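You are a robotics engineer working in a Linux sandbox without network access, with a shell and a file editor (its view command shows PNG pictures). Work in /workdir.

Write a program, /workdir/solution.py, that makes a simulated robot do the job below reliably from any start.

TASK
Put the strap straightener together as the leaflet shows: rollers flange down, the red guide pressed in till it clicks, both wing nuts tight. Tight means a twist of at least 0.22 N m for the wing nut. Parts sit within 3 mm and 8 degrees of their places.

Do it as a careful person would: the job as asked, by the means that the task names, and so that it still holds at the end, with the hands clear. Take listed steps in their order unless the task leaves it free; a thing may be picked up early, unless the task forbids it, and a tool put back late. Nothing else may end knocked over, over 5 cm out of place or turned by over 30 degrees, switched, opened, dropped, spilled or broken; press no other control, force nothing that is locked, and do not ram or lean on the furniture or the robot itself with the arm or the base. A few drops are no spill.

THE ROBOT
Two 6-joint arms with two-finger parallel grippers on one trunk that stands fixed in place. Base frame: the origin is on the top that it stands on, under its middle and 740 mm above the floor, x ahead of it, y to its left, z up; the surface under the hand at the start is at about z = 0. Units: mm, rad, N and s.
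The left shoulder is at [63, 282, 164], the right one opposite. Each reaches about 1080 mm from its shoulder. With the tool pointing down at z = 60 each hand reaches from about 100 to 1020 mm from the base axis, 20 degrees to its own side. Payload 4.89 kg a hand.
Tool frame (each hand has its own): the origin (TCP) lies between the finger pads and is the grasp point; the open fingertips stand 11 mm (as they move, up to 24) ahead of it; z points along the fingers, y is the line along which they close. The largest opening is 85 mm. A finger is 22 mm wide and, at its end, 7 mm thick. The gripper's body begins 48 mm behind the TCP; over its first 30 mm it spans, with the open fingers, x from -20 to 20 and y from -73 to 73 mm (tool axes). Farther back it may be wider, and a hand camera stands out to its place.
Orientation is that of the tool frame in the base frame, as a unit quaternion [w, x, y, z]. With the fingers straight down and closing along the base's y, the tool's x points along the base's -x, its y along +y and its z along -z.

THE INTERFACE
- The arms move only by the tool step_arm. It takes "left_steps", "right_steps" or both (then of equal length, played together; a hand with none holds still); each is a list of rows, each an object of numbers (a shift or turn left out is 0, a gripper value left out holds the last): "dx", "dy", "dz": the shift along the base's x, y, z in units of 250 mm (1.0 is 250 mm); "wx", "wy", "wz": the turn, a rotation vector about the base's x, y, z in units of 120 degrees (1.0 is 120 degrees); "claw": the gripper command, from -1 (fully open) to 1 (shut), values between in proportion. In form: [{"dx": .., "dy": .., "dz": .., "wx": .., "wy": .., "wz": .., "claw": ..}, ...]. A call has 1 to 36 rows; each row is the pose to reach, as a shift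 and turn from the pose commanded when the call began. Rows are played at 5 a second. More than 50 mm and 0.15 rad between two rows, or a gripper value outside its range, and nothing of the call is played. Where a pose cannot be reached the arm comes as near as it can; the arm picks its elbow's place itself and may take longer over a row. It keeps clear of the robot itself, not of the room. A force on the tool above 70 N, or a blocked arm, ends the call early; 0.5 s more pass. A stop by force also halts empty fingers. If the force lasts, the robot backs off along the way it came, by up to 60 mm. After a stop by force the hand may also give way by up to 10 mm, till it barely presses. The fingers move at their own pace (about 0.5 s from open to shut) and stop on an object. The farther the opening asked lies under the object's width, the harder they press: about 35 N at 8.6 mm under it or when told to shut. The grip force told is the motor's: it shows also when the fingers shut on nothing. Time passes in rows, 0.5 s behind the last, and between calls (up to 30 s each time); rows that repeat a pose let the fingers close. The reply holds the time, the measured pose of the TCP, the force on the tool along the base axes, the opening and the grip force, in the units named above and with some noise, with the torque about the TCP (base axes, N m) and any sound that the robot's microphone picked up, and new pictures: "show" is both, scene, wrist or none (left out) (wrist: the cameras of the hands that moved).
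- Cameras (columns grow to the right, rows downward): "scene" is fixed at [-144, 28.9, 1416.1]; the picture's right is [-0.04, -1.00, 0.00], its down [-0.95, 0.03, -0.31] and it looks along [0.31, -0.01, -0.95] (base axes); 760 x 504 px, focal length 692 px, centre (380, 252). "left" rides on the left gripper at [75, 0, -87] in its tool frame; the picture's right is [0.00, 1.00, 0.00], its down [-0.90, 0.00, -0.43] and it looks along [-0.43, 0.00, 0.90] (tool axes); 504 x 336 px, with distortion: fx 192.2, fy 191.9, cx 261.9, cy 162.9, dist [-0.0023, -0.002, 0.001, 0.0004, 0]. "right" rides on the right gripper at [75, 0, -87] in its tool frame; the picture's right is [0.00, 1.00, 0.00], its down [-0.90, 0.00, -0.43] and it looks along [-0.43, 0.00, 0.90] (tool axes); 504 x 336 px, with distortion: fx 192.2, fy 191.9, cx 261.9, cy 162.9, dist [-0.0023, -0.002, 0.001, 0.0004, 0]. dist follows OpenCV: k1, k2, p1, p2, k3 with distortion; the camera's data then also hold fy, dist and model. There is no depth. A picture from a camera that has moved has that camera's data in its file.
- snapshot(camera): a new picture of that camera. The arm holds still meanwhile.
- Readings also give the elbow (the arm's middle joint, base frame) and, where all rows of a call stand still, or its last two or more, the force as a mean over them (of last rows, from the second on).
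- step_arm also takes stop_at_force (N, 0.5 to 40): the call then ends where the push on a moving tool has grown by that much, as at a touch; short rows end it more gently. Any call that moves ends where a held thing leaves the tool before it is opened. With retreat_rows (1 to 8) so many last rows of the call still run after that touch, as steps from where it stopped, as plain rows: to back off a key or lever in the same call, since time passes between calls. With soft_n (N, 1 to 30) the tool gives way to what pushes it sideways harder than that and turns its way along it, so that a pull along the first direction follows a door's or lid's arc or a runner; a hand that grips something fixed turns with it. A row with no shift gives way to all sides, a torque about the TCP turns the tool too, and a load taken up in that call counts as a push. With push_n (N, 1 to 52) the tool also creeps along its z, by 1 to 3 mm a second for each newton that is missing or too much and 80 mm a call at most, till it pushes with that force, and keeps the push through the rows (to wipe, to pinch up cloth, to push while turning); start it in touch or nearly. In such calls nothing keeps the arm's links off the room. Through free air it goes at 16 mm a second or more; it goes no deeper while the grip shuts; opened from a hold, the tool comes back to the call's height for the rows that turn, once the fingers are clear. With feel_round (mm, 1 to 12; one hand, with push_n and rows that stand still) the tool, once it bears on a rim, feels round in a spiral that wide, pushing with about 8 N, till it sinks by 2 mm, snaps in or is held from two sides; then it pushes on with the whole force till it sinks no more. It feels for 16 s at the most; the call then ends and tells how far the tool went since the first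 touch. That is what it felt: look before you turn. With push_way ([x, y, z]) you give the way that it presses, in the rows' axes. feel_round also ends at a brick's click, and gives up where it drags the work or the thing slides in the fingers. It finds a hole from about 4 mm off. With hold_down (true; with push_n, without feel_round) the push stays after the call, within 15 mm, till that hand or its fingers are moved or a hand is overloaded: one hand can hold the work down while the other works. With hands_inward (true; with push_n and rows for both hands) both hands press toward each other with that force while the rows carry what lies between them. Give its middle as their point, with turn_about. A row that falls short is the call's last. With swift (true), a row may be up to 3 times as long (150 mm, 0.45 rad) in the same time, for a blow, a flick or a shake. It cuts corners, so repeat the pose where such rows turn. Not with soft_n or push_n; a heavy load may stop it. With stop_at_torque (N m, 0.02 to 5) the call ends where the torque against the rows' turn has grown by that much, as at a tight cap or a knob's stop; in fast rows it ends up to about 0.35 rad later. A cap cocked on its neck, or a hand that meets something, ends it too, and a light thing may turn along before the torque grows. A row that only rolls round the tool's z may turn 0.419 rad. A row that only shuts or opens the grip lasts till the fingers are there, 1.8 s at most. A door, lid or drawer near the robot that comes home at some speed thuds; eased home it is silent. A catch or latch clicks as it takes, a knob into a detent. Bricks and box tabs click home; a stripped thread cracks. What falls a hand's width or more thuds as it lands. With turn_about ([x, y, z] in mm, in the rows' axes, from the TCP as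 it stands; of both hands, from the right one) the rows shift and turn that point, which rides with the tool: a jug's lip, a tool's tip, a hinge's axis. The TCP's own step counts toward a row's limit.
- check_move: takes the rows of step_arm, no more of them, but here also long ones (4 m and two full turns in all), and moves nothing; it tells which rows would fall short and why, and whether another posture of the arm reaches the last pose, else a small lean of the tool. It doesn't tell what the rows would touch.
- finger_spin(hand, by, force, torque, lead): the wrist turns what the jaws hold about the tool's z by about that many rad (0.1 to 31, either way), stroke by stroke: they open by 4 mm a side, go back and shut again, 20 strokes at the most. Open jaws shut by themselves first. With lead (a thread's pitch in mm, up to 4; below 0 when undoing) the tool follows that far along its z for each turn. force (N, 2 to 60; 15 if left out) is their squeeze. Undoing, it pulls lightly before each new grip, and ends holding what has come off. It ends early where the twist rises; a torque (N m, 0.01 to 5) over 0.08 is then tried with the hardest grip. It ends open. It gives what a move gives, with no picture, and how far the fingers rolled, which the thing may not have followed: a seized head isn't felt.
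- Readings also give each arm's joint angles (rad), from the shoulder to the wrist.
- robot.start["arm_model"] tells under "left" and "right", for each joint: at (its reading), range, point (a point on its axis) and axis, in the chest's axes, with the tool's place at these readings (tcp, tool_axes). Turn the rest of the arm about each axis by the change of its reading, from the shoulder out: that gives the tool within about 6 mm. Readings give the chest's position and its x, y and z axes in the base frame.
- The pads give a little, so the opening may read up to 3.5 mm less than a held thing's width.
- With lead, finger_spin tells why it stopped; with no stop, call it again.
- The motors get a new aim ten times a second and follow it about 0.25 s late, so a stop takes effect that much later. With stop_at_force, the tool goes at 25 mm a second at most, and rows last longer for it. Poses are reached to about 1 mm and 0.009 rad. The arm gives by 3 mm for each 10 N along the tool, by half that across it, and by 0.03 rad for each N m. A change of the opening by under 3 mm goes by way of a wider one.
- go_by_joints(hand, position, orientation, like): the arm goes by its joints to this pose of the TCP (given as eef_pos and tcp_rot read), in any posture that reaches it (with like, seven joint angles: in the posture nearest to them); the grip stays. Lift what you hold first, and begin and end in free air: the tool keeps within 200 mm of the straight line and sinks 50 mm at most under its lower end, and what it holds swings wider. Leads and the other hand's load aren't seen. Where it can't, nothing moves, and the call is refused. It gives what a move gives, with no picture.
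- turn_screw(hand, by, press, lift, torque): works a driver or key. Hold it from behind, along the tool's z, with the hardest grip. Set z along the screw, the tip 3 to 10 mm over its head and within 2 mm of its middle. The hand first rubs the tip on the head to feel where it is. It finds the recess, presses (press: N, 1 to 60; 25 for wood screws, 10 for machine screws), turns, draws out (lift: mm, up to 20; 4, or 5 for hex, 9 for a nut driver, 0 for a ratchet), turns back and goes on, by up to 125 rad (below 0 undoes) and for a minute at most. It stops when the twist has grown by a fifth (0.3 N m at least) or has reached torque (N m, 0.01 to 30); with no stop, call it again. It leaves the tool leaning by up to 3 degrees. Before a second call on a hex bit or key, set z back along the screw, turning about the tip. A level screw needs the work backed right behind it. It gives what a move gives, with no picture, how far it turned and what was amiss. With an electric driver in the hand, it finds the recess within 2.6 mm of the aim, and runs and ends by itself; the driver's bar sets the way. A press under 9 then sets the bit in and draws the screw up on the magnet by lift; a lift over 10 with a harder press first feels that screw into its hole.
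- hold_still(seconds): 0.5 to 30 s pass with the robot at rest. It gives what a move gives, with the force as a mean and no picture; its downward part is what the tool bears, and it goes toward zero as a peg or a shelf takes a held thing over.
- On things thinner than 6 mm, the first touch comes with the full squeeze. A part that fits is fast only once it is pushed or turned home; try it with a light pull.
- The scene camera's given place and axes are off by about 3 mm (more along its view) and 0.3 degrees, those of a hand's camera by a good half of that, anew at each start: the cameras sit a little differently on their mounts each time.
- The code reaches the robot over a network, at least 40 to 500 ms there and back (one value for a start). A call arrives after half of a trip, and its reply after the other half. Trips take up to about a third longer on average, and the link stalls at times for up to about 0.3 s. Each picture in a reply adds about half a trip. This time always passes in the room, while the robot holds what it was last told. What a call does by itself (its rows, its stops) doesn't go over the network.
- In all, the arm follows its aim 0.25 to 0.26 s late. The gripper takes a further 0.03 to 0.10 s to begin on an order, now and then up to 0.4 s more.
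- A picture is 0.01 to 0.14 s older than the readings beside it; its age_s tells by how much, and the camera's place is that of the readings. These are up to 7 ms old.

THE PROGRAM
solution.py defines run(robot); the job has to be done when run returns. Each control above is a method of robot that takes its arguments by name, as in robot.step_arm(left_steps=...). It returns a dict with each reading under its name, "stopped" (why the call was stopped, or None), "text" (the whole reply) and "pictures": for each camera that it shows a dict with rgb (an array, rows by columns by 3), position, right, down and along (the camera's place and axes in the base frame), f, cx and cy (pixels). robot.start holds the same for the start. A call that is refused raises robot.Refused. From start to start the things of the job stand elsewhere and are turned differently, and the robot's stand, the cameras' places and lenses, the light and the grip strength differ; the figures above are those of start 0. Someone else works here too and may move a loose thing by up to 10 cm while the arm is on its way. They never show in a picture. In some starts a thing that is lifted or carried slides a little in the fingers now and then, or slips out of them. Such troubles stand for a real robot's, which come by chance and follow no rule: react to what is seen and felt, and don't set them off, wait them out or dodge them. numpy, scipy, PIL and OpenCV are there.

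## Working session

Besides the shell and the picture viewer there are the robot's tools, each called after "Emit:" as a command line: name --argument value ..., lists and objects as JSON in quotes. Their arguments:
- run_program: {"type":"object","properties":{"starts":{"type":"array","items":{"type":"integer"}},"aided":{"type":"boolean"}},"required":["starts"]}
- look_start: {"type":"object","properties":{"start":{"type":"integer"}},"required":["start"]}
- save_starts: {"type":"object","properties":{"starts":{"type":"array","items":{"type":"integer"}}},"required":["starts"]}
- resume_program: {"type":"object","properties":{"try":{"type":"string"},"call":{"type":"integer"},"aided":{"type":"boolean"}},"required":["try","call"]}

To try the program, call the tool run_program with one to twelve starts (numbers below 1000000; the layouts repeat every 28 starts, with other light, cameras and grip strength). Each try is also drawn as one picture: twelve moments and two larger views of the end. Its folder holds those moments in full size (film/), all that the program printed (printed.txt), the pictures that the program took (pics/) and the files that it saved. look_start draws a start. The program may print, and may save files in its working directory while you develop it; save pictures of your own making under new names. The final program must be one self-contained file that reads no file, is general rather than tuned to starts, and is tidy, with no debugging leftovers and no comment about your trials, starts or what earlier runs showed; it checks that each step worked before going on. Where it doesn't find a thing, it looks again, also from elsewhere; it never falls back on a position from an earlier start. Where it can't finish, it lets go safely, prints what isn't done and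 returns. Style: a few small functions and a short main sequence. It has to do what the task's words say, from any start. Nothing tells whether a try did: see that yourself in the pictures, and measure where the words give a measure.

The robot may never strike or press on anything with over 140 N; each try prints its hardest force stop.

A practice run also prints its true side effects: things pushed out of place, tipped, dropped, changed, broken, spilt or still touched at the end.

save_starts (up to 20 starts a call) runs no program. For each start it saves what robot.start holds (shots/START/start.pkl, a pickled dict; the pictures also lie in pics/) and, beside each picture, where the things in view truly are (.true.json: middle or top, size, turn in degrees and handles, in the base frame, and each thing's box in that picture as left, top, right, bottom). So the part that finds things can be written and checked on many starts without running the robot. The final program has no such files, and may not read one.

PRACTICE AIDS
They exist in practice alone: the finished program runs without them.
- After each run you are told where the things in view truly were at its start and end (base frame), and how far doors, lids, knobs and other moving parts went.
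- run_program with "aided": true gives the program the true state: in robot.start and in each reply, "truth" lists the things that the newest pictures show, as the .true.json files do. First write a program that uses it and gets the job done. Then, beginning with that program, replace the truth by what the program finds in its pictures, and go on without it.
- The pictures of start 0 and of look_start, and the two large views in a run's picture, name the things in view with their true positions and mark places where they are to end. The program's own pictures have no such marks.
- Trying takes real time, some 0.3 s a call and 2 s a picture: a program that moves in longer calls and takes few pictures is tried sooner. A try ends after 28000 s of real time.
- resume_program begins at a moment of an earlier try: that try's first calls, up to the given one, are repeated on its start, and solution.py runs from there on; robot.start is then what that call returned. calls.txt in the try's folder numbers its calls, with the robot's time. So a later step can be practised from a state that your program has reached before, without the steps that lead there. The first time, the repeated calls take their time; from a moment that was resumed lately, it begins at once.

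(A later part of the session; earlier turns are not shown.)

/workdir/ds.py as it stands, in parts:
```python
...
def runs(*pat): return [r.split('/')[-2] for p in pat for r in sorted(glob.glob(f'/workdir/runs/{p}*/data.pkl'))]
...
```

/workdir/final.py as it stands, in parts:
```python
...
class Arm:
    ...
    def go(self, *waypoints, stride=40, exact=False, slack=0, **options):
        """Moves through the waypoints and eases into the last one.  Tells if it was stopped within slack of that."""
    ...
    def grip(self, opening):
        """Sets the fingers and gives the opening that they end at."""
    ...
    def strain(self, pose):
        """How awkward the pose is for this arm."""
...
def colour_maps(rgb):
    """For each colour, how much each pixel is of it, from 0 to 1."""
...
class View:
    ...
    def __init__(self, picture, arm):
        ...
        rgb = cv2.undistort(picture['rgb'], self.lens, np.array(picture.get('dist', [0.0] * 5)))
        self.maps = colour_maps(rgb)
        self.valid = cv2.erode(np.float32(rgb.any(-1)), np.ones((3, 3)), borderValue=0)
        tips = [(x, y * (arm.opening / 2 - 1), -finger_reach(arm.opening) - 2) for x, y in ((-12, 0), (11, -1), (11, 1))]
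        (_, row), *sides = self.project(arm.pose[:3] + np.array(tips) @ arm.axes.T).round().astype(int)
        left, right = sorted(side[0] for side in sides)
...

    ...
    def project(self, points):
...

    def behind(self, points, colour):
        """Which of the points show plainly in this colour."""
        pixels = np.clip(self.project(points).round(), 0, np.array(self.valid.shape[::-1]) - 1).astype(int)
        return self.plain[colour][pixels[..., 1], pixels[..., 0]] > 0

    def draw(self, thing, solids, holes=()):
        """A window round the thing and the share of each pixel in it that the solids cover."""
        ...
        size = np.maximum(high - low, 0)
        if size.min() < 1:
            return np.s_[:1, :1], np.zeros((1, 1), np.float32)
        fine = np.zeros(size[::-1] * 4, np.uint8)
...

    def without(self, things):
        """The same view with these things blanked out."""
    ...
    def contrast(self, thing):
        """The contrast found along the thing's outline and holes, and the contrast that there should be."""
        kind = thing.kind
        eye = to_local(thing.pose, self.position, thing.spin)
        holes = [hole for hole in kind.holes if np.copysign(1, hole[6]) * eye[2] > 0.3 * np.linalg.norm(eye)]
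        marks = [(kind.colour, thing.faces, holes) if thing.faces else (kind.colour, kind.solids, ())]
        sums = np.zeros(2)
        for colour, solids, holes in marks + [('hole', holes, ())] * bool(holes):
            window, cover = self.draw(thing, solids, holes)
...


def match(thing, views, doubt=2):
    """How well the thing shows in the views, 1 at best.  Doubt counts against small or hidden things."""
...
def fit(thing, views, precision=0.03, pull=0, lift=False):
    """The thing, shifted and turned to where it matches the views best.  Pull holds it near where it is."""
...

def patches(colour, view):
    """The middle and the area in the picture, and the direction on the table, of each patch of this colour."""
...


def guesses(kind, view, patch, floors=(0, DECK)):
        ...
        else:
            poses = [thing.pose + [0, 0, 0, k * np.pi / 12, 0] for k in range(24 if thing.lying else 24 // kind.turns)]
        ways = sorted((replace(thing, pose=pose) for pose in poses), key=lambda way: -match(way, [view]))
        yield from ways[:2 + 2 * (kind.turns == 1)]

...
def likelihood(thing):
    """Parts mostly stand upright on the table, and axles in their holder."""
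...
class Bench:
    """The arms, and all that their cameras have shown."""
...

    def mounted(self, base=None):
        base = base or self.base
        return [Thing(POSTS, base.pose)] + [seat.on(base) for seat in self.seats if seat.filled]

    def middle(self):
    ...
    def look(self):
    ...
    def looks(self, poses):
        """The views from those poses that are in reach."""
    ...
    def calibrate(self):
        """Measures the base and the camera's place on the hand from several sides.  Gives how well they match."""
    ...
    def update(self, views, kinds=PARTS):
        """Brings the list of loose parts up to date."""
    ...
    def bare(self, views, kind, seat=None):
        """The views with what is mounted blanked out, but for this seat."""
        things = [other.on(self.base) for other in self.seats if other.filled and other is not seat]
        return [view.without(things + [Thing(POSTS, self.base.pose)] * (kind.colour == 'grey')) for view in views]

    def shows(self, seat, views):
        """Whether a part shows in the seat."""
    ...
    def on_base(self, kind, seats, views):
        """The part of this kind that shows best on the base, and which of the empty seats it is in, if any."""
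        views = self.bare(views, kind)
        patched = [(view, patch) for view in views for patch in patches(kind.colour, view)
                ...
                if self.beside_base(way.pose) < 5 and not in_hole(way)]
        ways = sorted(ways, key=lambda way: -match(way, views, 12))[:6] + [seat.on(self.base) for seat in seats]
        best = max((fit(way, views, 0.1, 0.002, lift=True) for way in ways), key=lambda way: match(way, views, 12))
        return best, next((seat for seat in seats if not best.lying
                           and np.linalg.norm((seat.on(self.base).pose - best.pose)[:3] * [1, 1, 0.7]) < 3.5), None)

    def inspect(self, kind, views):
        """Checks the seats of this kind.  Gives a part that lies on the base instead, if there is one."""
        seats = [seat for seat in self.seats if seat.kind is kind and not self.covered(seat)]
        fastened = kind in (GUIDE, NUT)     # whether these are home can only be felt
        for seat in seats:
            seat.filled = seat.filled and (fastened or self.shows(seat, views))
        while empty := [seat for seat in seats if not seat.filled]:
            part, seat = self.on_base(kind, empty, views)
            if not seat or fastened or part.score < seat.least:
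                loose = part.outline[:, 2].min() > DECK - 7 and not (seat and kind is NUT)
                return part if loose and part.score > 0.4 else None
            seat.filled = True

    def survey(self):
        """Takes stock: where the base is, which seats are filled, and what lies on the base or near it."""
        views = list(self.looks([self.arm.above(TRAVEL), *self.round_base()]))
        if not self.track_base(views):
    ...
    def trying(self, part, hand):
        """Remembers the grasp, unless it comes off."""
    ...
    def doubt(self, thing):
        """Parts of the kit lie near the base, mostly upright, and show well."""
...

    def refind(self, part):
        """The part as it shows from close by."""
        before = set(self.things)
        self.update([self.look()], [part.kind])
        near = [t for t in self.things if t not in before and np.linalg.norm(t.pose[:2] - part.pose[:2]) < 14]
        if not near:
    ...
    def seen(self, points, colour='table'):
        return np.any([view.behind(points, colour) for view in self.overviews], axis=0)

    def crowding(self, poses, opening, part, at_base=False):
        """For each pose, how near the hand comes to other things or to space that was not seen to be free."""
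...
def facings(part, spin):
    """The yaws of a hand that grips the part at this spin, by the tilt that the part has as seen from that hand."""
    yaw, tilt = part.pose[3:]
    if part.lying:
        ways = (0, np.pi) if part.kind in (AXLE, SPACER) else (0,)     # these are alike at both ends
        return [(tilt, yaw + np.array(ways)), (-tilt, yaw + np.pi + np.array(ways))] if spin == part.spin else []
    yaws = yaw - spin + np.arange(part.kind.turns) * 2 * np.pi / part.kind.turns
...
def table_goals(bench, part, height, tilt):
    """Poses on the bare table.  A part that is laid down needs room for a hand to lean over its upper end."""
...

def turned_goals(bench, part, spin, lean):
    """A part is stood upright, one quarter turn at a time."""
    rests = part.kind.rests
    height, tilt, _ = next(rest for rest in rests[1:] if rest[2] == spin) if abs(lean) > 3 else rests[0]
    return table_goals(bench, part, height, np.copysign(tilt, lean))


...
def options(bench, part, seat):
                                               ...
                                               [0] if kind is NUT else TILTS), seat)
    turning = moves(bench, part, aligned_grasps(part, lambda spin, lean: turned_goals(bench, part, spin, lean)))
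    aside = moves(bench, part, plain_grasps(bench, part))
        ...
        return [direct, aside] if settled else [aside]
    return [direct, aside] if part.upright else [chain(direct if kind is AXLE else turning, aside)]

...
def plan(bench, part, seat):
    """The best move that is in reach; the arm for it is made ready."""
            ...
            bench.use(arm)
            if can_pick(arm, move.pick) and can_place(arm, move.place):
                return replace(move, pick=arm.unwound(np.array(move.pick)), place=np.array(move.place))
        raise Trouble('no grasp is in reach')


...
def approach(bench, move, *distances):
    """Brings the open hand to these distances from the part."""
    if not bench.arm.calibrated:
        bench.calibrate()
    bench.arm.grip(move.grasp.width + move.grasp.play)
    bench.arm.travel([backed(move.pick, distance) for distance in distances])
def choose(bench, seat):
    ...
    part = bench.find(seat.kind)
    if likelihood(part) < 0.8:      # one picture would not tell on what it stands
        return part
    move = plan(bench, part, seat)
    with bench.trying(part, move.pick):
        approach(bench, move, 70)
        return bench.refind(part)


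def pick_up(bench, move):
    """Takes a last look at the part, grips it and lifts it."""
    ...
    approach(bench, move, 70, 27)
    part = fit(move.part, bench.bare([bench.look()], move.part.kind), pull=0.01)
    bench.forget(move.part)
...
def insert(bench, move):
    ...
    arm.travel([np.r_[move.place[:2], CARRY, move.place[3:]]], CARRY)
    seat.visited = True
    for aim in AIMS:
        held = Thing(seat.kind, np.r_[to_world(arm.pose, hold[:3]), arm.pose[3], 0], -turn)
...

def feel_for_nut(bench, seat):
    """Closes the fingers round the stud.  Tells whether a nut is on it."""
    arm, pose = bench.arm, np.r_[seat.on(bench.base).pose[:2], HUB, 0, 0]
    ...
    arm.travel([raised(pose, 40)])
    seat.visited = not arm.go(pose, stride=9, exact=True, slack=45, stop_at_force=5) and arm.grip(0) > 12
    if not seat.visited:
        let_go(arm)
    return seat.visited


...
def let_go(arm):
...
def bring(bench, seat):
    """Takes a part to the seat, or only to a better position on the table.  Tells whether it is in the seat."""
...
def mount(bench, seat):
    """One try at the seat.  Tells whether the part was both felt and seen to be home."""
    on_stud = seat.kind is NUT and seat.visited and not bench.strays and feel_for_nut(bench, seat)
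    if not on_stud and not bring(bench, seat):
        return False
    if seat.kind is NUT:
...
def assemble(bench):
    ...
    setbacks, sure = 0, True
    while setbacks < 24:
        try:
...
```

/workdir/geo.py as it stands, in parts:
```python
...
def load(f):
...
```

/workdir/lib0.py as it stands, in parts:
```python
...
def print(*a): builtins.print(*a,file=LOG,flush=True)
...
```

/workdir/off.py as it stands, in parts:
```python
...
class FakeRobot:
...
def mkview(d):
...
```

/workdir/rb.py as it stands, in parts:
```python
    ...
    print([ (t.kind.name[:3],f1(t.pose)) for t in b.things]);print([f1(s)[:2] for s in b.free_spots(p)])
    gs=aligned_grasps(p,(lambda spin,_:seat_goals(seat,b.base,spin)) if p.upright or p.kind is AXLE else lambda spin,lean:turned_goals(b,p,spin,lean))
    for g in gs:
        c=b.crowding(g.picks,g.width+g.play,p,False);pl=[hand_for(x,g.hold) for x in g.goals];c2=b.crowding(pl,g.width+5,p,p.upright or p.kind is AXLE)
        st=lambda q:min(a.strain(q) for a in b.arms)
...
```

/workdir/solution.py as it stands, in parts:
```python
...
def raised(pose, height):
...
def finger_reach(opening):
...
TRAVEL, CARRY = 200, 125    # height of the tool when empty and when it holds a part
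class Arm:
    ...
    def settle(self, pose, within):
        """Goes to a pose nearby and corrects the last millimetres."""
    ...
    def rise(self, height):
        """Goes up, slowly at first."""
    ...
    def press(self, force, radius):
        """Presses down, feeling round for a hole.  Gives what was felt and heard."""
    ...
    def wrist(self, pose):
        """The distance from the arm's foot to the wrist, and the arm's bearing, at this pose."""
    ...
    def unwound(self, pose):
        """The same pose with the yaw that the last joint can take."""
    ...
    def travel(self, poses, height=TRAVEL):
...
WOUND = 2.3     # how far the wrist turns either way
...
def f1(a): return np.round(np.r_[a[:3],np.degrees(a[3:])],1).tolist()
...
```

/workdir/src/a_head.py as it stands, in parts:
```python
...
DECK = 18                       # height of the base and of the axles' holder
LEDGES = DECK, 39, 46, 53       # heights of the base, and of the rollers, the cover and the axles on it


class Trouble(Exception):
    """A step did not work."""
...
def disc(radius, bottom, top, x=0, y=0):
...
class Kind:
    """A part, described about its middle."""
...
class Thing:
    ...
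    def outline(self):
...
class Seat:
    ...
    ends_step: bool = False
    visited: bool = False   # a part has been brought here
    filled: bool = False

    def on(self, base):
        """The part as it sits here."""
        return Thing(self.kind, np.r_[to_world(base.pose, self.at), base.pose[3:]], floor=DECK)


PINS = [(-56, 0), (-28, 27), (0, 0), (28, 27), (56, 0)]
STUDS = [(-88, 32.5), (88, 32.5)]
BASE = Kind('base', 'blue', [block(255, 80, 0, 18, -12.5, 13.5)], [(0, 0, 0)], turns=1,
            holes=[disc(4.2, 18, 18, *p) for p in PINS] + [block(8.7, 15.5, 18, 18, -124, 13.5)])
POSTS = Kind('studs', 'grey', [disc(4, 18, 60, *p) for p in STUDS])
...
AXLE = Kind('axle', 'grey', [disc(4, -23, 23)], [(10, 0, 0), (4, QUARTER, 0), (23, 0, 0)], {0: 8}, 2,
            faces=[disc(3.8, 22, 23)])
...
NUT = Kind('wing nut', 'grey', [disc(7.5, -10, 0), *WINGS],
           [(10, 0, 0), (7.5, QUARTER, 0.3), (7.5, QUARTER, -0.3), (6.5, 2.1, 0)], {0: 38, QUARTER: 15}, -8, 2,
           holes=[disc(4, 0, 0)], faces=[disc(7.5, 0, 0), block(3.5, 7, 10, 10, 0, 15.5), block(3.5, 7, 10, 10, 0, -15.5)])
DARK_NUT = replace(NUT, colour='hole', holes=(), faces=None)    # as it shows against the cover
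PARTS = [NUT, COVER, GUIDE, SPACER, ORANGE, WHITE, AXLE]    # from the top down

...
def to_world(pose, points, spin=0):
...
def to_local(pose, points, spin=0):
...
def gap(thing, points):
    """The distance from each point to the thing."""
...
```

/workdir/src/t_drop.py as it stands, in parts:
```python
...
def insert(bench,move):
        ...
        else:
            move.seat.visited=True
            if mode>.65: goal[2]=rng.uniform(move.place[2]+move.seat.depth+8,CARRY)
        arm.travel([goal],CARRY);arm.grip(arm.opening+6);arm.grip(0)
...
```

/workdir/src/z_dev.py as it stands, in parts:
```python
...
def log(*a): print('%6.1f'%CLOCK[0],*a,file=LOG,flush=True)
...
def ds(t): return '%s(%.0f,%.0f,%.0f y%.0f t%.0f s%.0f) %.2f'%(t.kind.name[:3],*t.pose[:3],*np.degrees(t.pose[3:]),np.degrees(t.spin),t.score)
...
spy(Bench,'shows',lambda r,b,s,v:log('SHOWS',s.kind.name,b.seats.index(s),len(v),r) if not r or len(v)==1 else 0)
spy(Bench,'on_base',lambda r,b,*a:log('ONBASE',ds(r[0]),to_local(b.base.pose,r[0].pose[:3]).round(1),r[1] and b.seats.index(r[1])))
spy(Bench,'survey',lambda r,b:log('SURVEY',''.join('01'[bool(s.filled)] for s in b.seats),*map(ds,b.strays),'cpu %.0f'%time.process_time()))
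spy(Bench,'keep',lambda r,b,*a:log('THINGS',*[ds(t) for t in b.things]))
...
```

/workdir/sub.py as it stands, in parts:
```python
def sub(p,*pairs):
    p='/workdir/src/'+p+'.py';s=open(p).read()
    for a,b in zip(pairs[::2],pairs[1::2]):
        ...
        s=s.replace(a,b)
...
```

View /workdir/v/a.png

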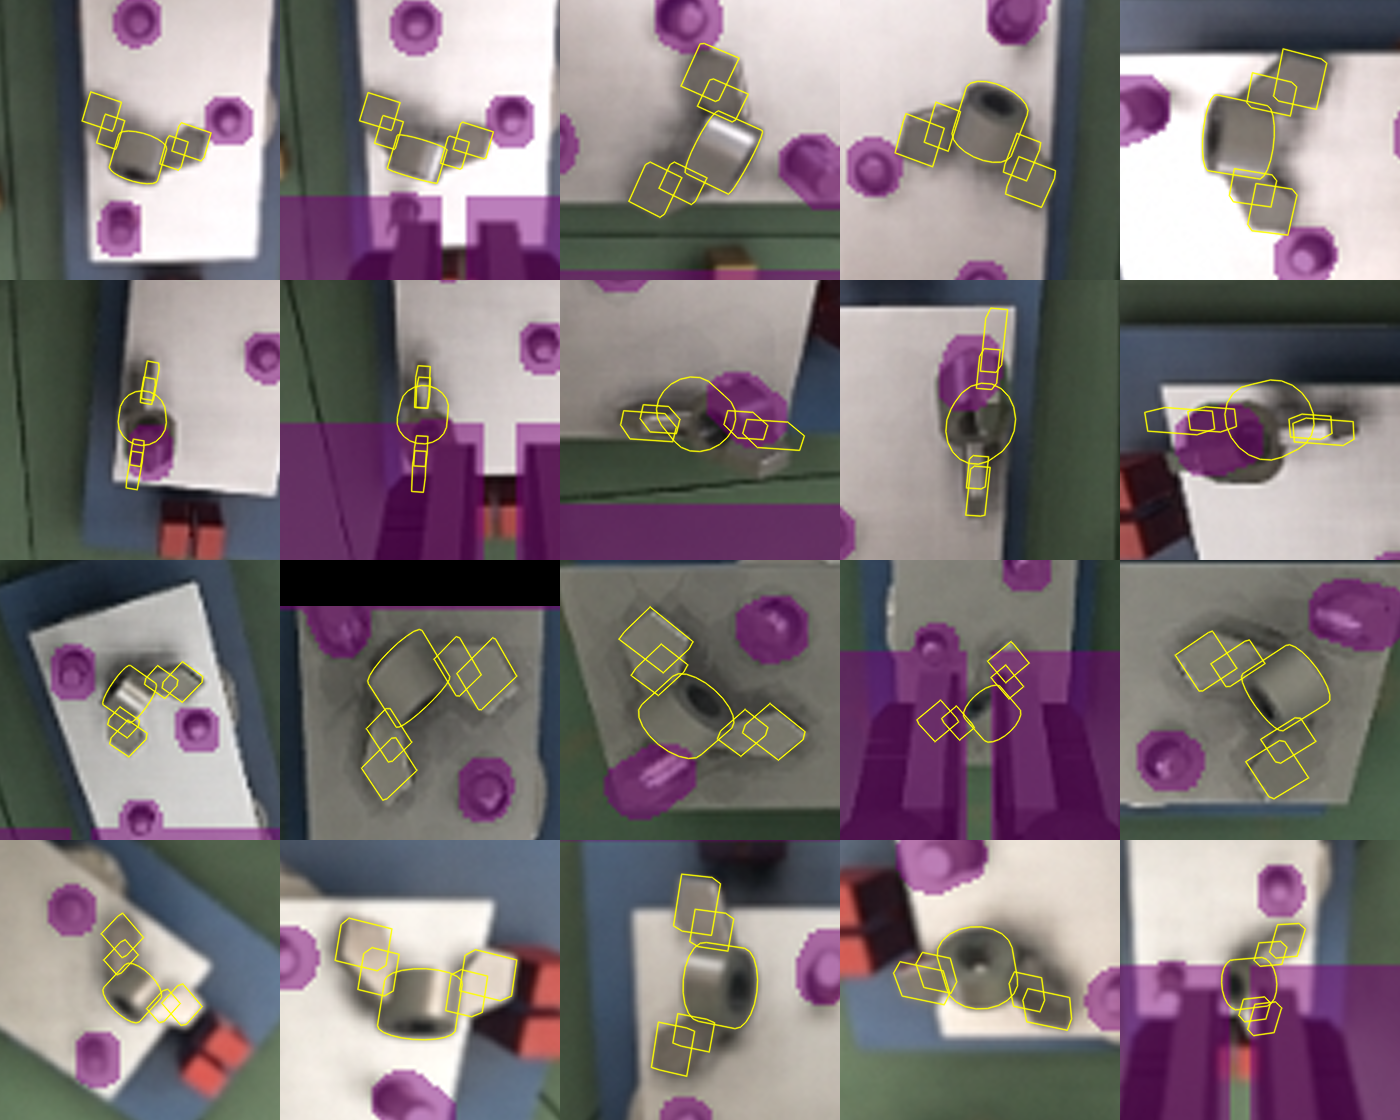

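```bash
cd /workdir && python3 - <<'E'
from sub import sub
sub('a_head',"""DARK_NUT = replace(NUT, colour='hole', holes=(), faces=None)    # as it shows against the cover
""","""NUT_SHAPE = replace(NUT, colour=None)       # against the cover, only its outline shows
SPUN_NUT = Kind('wing nut', 'grey', [disc(20, -18, 2)])     # screwed down, with its wings at any angle
PEGS = Kind('axles and studs', 'grey', [disc(5, 46, 53, *p) for p in PINS] + [disc(5, 46, 60, *p) for p in STUDS])
""",
"""    visited: bool = False   # a part has been brought here
""","""    started: bool = False   # a nut sits on the stud, but is not tight
""")
sub('c_see',"""        self.maps = colour_maps(rgb)
""","""        self.maps = colour_maps(rgb)
        slopes = np.dstack(np.gradient(cv2.GaussianBlur(np.log(np.float32(rgb).mean(-1) + 10), (3, 3), 0)))
        self.edges = slopes / np.maximum(0.1, np.linalg.norm(slopes, axis=-1, keepdims=True))
""",
'''    def behind(self, points, colour):
        """Which of the points show plainly in this colour."""
        pixels = np.clip(self.project(points).round(), 0, np.array(self.valid.shape[::-1]) - 1).astype(int)
        return self.plain[colour][pixels[..., 1], pixels[..., 0]] > 0
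''','''    def at(self, points, picture):
        """What a picture that was derived from this view holds at the points."""
        pixels = np.clip(self.project(points).round(), 0, np.array(self.valid.shape[::-1]) - 1).astype(int)
        return picture[pixels[..., 1], pixels[..., 0]]
''',
"if size.min() < 1:\n            return np.s_[:1, :1], np.zeros((1, 1), np.float32)","if size.min() < 2:\n            return np.s_[:2, :2], np.zeros((2, 2), np.float32)",
'''        kind = thing.kind
        eye =''','''        kind = thing.kind
        if not kind.colour:
            window, cover = self.draw(thing, kind.solids)
            normals = np.dstack(np.gradient(cover)) * self.valid[window][..., None]
            return np.array([abs((normals * self.edges[window]).sum(-1)).sum(), np.linalg.norm(normals, axis=-1).sum()])
        eye =''',
"""            poses = [thing.pose + [0, 0, 0, k * np.pi / 12, 0] for k in range(24 if thing.lying else 24 // kind.turns)]
""","""            turns = np.arange(16) * np.pi / 8 if thing.lying else np.arange(24 // kind.turns) * np.pi / 12
            poses = [thing.pose + [0, 0, 0, turn, 0] for turn in turns]
""")
sub('c_bench','''    def mounted(self, base=None):
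        base = base or self.base
        return [Thing(POSTS, base.pose)] + [seat.on(base) for seat in self.seats if seat.filled]
''','''    def mounted(self, base=None, but=None):
        base = base or self.base
        parts = [seat.on(base) for seat in self.seats if seat.filled and seat is not but]
        return [Thing(POSTS, base.pose)] + [replace(part, kind=SPUN_NUT) if part.kind is NUT else part for part in parts]
''',
'''        """The views with what is mounted blanked out, but for this seat."""
        things = [other.on(self.base) for other in self.seats if other.filled and other is not seat]
        return [view.without(things + [Thing(POSTS, self.base.pose)] * (kind.colour == 'grey')) for view in views]
''','''        """The views without what is mounted and might be taken for a part of this kind, but for this seat."""
        posts, *things = self.mounted(but=seat)
        if kind is NUT_SHAPE:
            things = [Thing(PEGS, posts.pose)] + [thing for thing in things if thing.kind is SPUN_NUT]
        return [view.without(things + [posts] * (kind.colour == 'grey')) for view in views]
''',
'''    def inspect(self, kind, views):
''','''    def on_cover(self, views):
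        """A loose nut on the cover or on a stud, if there is one."""
        views = self.bare(views, NUT_SHAPE)
        points = to_world(self.base.pose, list(product(range(-96, 97, 2), range(-6, 39, 2), [50])))
        points = points[gap(Thing(PEGS, self.base.pose), points) > 4]
        edges = sum(view.at(points, view.valid * np.linalg.norm(view.edges, axis=-1)) for view in views)
        busy = points[edges > sum(view.at(points, view.valid) for view in views) / 2 + 0.25]
        if len(busy) < 25:
            return None
        ways = [Thing(NUT_SHAPE, np.r_[np.median(busy[:, :2], axis=0) + shift, TOP + height, k * np.pi / 8, tilt], spin, TOP)
                for height, tilt, spin in NUT.rests for k in range(16) for shift in product((-6, 0, 6), repeat=2)]
        ways += [replace(seat.on(self.base), kind=NUT_SHAPE, pose=seat.on(self.base).pose + [0, 0, -2, k * np.pi / 8, 0])
                 for seat in self.seats if seat.kind is NUT and not seat.filled for k in range(8)]
        return best_fit(ways, views, 12)

    def inspect(self, kind, views):
''',
'''        ways = sorted(ways, key=lambda way: -match(way, views, 12))[:6] + [seat.on(self.base) for seat in seats]
        best = max((fit(way, views, 0.1, 0.002, lift=True) for way in ways), key=lambda way: match(way, views, 12))
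        return best, next((seat for seat in seats if not best.lying
                           and np.linalg.norm((seat.on(self.base).pose - best.pose)[:3] * [1, 1, 0.7]) < 3.5), None)
''','''        return best_fit(ways, views, 6, [seat.on(self.base) for seat in seats])
''',
'''        """The part of this kind that shows best on the base, and which of the empty seats it is in, if any."""
''','''        """The part of this kind that shows best on the base or in one of these seats."""
''',
'''        for seat in seats:
            seat.filled = seat.filled and (fastened or self.shows(seat, views))
        while empty := [seat for seat in seats if not seat.filled]:
            part, seat = self.on_base(kind, empty, views)
            if not seat or fastened or part.score < seat.least:
                loose = part.outline[:, 2].min() > DECK - 7 and not (seat and kind is NUT)
                return part if loose and part.score > 0.4 else None
            seat.filled = True
''','''        for seat in seats:
            seat.filled, seat.started = seat.filled and (fastened or self.shows(seat, views)), False
        while empty := [seat for seat in seats if not seat.filled]:
            part = (kind is NUT and self.on_cover(views)) or self.on_base(kind, empty, views)
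            seat = next((seat for seat in empty if seat.holds(part, self.base)), None)
            if seat and kind is NUT:
                seat.started = True
                return None
            if not seat or fastened:
                return part if part.score > 0.4 and part.outline[:, 2].min() > DECK - 7 else None
            seat.filled = True
''',
'''    def refind(self, part):
        """The part as it shows from close by."""
        before = set(self.things)
        self.update([self.look()], [part.kind])
''','''    def overhead(self, part):
        """Views of the part from two sides, as far as there is room."""
        poses = [np.r_[part.pose[:2], 110, self.arm.bearing + k * np.pi / 3, 0] for k in range(6)]
        costs = self.crowding(poses, self.arm.opening, part) + [self.arm.strain(pose) for pose in poses]
        first = min(range(6), key=lambda k: costs[k] + costs[k - 2])
        views = list(self.looks(poses[k] for k in (first, first - 2) if costs[k] < 60))
        self.overviews += views
        return views

    def refind(self, part, views):
        """The part as it shows from close by."""
        before = set(self.things)
        self.update(views, [part.kind])
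''',
"np.any([view.behind(points, colour) for view in self.overviews], axis=0)","np.any([view.at(points, view.plain[colour]) for view in self.overviews], axis=0)")
sub('a_head','''        return Thing(self.kind, np.r_[to_world(base.pose, self.at), base.pose[3:]], floor=DECK)
''','''        return Thing(self.kind, np.r_[to_world(base.pose, self.at), base.pose[3:]], floor=DECK)

    def holds(self, part, base):
        """Whether the part is seen to be here.  A nut may be anywhere along its stud."""
        off = (self.on(base).pose - part.pose)[:3] * [1, 1, 0.7 * (self.kind is not NUT)]
        return part.score > self.least and not part.lying and np.linalg.norm(off) < 3.5
''',
'''LEDGES = DECK, 39, 46, 53       # heights of the base, and of the rollers, the cover and the axles on it
''','''TOP = 46                        # height of the mounted cover
LEDGES = DECK, 39, TOP, 53      # heights of the base, and of the rollers, the cover and the axles on it
''',"disc(5, 46, 53, *p) for p in PINS] + [disc(5, 46, 60","disc(5, TOP, 53, *p) for p in PINS] + [disc(5, TOP, 60")
sub('c_see','''def patches(colour, view):''','''def best_fit(ways, views, count, others=()):
    """The best that comes of fitting so many of the ways, and the others, at any height."""
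    ways = sorted(ways, key=lambda way: -match(way, views, 12))[:count]
    return max((fit(way, views, 0.1, 0.002, lift=True) for way in (*ways, *others)), key=lambda way: match(way, views, 12))


def patches(colour, view):''')
sub('d_job','''    yaw, tilt = part.pose[3:]
    if part.lying:
''','''    yaw, tilt = part.pose[3], min(part.pose[4], 1.68)  # a nut that lies on its wings drops upright from there
    if part.lying:
''','if spin == part.spin else []','if abs(spin - part.spin) < 0.5 else []',
'''    rests = part.kind.rests
    height, tilt, _ = next(rest for rest in rests[1:] if rest[2] == spin) if abs(lean) > 3 else rests[0]
    return table_goals(bench, part, height, np.copysign(tilt, lean))
''','''    standing = -min(solid[5] for solid in part.kind.solids), 0, spin
    height, tilt, _ = part.kind.rests[1] if abs(lean) > 3 else standing
    return table_goals(bench, part, height, np.copysign(tilt, lean))
''','def turned_goals(bench, part, spin, lean):','def turned_goals(bench, part, lean):',
"""    standing = -min(solid[5] for solid in part.kind.solids), 0, spin
    height, tilt, _ = part.kind.rests[1] if abs(lean) > 3 else standing
""","""    height, tilt = part.kind.rests[1][:2] if abs(lean) > 3 else (-min(solid[5] for solid in part.kind.solids), 0)
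""",
'lambda spin, lean: turned_goals(bench, part, spin, lean)','lambda _, lean: turned_goals(bench, part, lean)',
'[chain(direct if kind is AXLE else turning, aside)]','[chain(turning, aside)]',
'''    if likelihood(part) < 0.8:      # one picture would not tell on what it stands
        return part
    move = plan(bench, part, seat)
    with bench.trying(part, move.pick):
        approach(bench, move, 70)
        return bench.refind(part)
''','''    move = plan(bench, part, seat)
    with bench.trying(part, move.pick):
        if likelihood(part) < 1:    # one picture would not tell how it lies
            return bench.refind(part, bench.overhead(part))
        approach(bench, move, 70)
        return bench.refind(part, [bench.look()])
''',
'''    if not bench.arm.calibrated:
        bench.calibrate()
    bench.arm.grip''','''    bench.arm.grip''',
'''            if can_pick(arm, move.pick) and can_place(arm, move.place):
''','''            if can_pick(arm, move.pick) and can_place(arm, move.place):
                if not arm.calibrated:
                    bench.calibrate()
''',
"move.part.kind), pull=0.01)","move.part.kind), pull=0.01 + 0.04 * max(0, move.pick[4]))",
"    seat.visited = True\n","",
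'''    seat.visited = not arm.go(pose, stride=9, exact=True, slack=45, stop_at_force=5) and arm.grip(0) > 12
    if not seat.visited:
        let_go(arm)
    return seat.visited
''','''    if arm.go(pose, stride=9, exact=True, slack=45, stop_at_force=5) or arm.grip(0) < 12:
        raise Trouble('no nut is to be felt on the stud')
''','''def feel_for_nut(bench, seat):
    """Closes the fingers round the stud.  Tells whether a nut is on it."""''','''def grip_nut(bench, seat):
    """Closes the fingers on a nut that sits on its stud."""''',
'''    on_stud = seat.kind is NUT and seat.visited and not bench.strays and feel_for_nut(bench, seat)
    if not on_stud and not bring(bench, seat):
''','''    if seat.started:
        grip_nut(bench, seat)
    elif not bring(bench, seat):
''')
sub('t_drop','            move.seat.visited=True\n','')
sub('z_dev',"log('ONBASE',ds(r[0]),to_local(b.base.pose,r[0].pose[:3]).round(1),r[1] and b.seats.index(r[1])))","log('ONBASE',ds(r),to_local(b.base.pose,r.pose[:3]).round(1)))\nspy(Bench,'on_cover',lambda r,b,*a:r and log('ONCOVER',ds(r),to_local(b.base.pose,r.pose[:3]).round(1)))",
"'01'[bool(s.filled)]","'01s'[bool(s.filled)+2*s.started]")
E
sed -i 's/turned_goals(b,p,spin,lean)/turned_goals(b,p,lean)/; s/if p.upright or p.kind is AXLE else/if p.upright else/; s/p.upright or p.kind is AXLE)/p.upright)/' rb.py; ./mk z_dev t_drop
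cat > t42.py <<'E'
# survey offline on recorded survey views: strays, loose things against truth
from off import *
import sys,re
for run in ds.runs(*sys.argv[2:]):
    D=ds.load(run);i=0;n=0
    while i<len(D):
        g=[]
        while i<len(D) and 'survey/looks' in D[i]['tag'] and len(g)<5: g.append(D[i]);i+=1
        i+=not g
        if not g or not eval(sys.argv[1]): continue
        b=Bench(FakeRobot(g[0]['reply']));b.base=Thing(BASE,g[0]['base'].copy())
        for s,f in zip(b.seats,g[0]['filled']): s.filled=f
        b.handled={s.kind for s in b.seats[:sum(g[0]['filled'])+1]};V=[mkview(d) for d in g];b.looks=lambda p:V;b.arm.can=lambda w:True
        t0=time.time();b.survey();f=lambda t:'%s%s t%.0f s%.1f %.2f'%(t.kind.name[:3],t.pose[:3].round().astype(int).tolist(),np.degrees(t.pose[4]),t.spin,t.score)
        tr={(t['name'][:3],*t['centre'],t['tilt']) for d in g for t in d['truth'] if t['tilt']>10 and t['tilt']<170 and t['name'] in('axle','roller','wing nut','brass spacer','strap guide')}
        print(run[4:],g[0]['i'],'%.0fs'%(time.time()-t0),''.join('01s'[bool(s.filled)+2*s.started] for s in b.seats),'STRAY',*map(f,b.strays),'| LOOSE',*[f(t) for t in b.things if not t.upright and b.doubt(t)<750],'| TRUE',*tr)
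E
python3 t42.py "g[0]['filled'][13] and g[0]['i']<190 and not all(g[0]['filled'])" 028
```

```text
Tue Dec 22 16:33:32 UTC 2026
start10 82 7s 1111111111111100 STRAY | LOOSE | TRUE
start10 89 7s 1111111111111100 STRAY win[271, 22, 52] t120 s0.0 0.68 | LOOSE | TRUE ('win', 272.0, 22.0, 53.0, 121)
start10 112 7s 1111111111111110 STRAY | LOOSE | TRUE
start10 119 9s 1111111111111110 STRAY | LOOSE | TRUE
start10 130 9s 1111111111111110 STRAY | LOOSE | TRUE
start10 151 8s 1111111111111110 STRAY | LOOSE | TRUE
start18 120 6s 1111111111111100 STRAY | LOOSE | TRUE
start18 131 8s 1111111111111110 STRAY | LOOSE | TRUE
start20 171 5s 1111111111111100 STRAY | LOOSE | TRUE
start20 178 7s 1111111111111100 STRAY win[272, 44, 53] t0 s0.0 0.54 | LOOSE | TRUE ('win', 271.0, 44.0, 62.0, 60)
start20 183 6s 1111111111111100 STRAY win[285, 88, 28] t90 s0.3 0.47 | LOOSE | TRUE ('win', 285.0, 88.0, 28.0, 75)
start24 111 8s 1111111111111100 STRAY | LOOSE | TRUE
start26 82 6s 1111111111111100 STRAY | LOOSE | TRUE
start26 88 5s 1111111111111100 STRAY | LOOSE | TRUE
start26 95 5s 1111111111111100 STRAY | LOOSE | TRUE
start26 112 8s 1111111111111110 STRAY win[253, -115, 54] t90 s0.3 0.57 | LOOSE | TRUE ('win', 254.0, -116.0, 54.0, 90)
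start26 117 7s 1111111111111110 STRAY | LOOSE win[283, -213, 8] t90 s0.3 0.51 | TRUE ('win', 286.0, -212.0, 8.0, 90)
start26 130 5s 1111111111111110 STRAY | LOOSE win[282, -222, 6] t120 s0.0 0.64 | TRUE ('win', 284.0, -223.0, 7.0, 121)
start26 156 4s 1111111111111110 STRAY | LOOSE win[285, -215, 6] t120 s0.0 0.62 | TRUE ('win', 286.0, -215.0, 7.0, 121)
start26 188 9s 1111111111111110 STRAY | LOOSE win[285, -216, 6] t120 s0.0 0.51 | TRUE ('win', 286.0, -215.0, 7.0, 121)
start27 93 7s 1111111111111100 STRAY | LOOSE axl[42, -2, 4] t90 s0.0 0.40 | TRUE
start27 100 6s 1111111111111100 STRAY win[120, 46, 52] t120 s0.0 0.72 | LOOSE | TRUE ('win', 119.0, 46.0, 52.0, 122)
start27 124 6s 1111111111111110 STRAY | LOOSE win[38, 73, 8] t90 s0.3 0.52 axl[43, -4, 4] t90 s0.0 0.37 | TRUE ('win', 39.0, 72.0, 8.0, 90)
start27 144 6s 1111111111111110 STRAY | LOOSE win[38, 73, 8] t90 s0.3 0.51 | TRUE ('win', 39.0, 72.0, 8.0, 90)
start27 177 7s 1111111111111110 STRAY | LOOSE win[37, 74, 8] t90 s0.3 0.49 axl[44, -3, 4] t90 s0.0 0.41 | TRUE ('win', 39.0, 72.0, 8.0, 90)
```

```bash
cd /workdir && python3 - <<'E'
from sub import sub
sub('c_bench','''            if seat and kind is NUT:
                seat.started = True
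                return None
            if not seat or fastened:
                return part if part.score > 0.4 and part.outline[:, 2].min() > DECK - 7 else None
            seat.filled = True
''','''            if not seat:
                return part if part.score > 0.4 and part.outline[:, 2].min() > DECK - 7 else None
            if fastened:
                seat.started = True
                return None
            seat.filled = True
''')
sub('a_head','# a nut sits on the stud, but is not tight','# the part is here, but is not known to be fast')
sub('d_job','''def grip_nut(bench, seat):''','''def click_guide(bench, seat):
    """Presses a guide that sits in its slot home with the shut fingers."""
    arm, guide = bench.arm, seat.on(bench.base)
    home = np.r_[guide.pose[:2], guide.outline[:, 2].max() + finger_reach(0), arm.wrist(guide.pose)[1], 0]
    arm.grip(0)
    arm.travel([raised(home, 14)])
    if 'snap' not in arm.press(25, 1) and arm.pose[2] > home[2] + 1:
        raise Trouble('the guide does not click')


def grip_nut(bench, seat):''',
'''        grip_nut(bench, seat)
    elif''','''        (grip_nut if seat.kind is NUT else click_guide)(bench, seat)
    elif''')
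E
cat > src/t_drop.py <<'E'

_insert=insert;_rng=[]
GROUPS=[(1,12,14,14,14,15),(12,14,14,15,15),(4,14,14,14,15),(12,13,14,14,15),(3,14,14,15,15)]
def insert(bench,move):
    if not _rng:
        _rng.append(np.random.default_rng(int(abs(bench.robot.start['left_eef_pos'][0]*1000+bench.base.pose[0]*977))));_rng.append(list(GROUPS[_rng[0].integers(len(GROUPS))]));log('GROUP',_rng[1])
    rng,group=_rng;k=bench.seats.index(move.seat);arm=bench.arm
    if k in group:
        group.remove(k);mode=rng.random()
        if move.seat.kind is NUT: move.place[3]=arm.wrist(move.place)[1]+WOUND
        goal=arm.unwound(np.r_[move.place[:2]+rng.normal(0,1.5 if k!=12 else .3,2),CARRY,move.place[3:]])
        if mode<.2 and k!=12: goal=arm.unwound(arm.pose+(goal-arm.pose)*rng.uniform(.5,1))
        elif mode>.6 or k==12: goal[2]=move.place[2]+move.seat.depth+rng.uniform(4,12 if k==12 else 25)
        arm.travel([goal],CARRY);arm.settle(goal,1);arm.grip(arm.opening+6);arm.rise(CARRY);arm.grip(0)
        raise Trouble('DROPPED %s %d at %s'%(move.seat.kind.name,k,f1(goal)))
    _insert(bench,move)
E
./mk z_dev t_drop && sed -i 's/while setbacks < 24/while setbacks < 18/' solution.py
```

```text
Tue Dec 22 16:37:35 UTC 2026
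```

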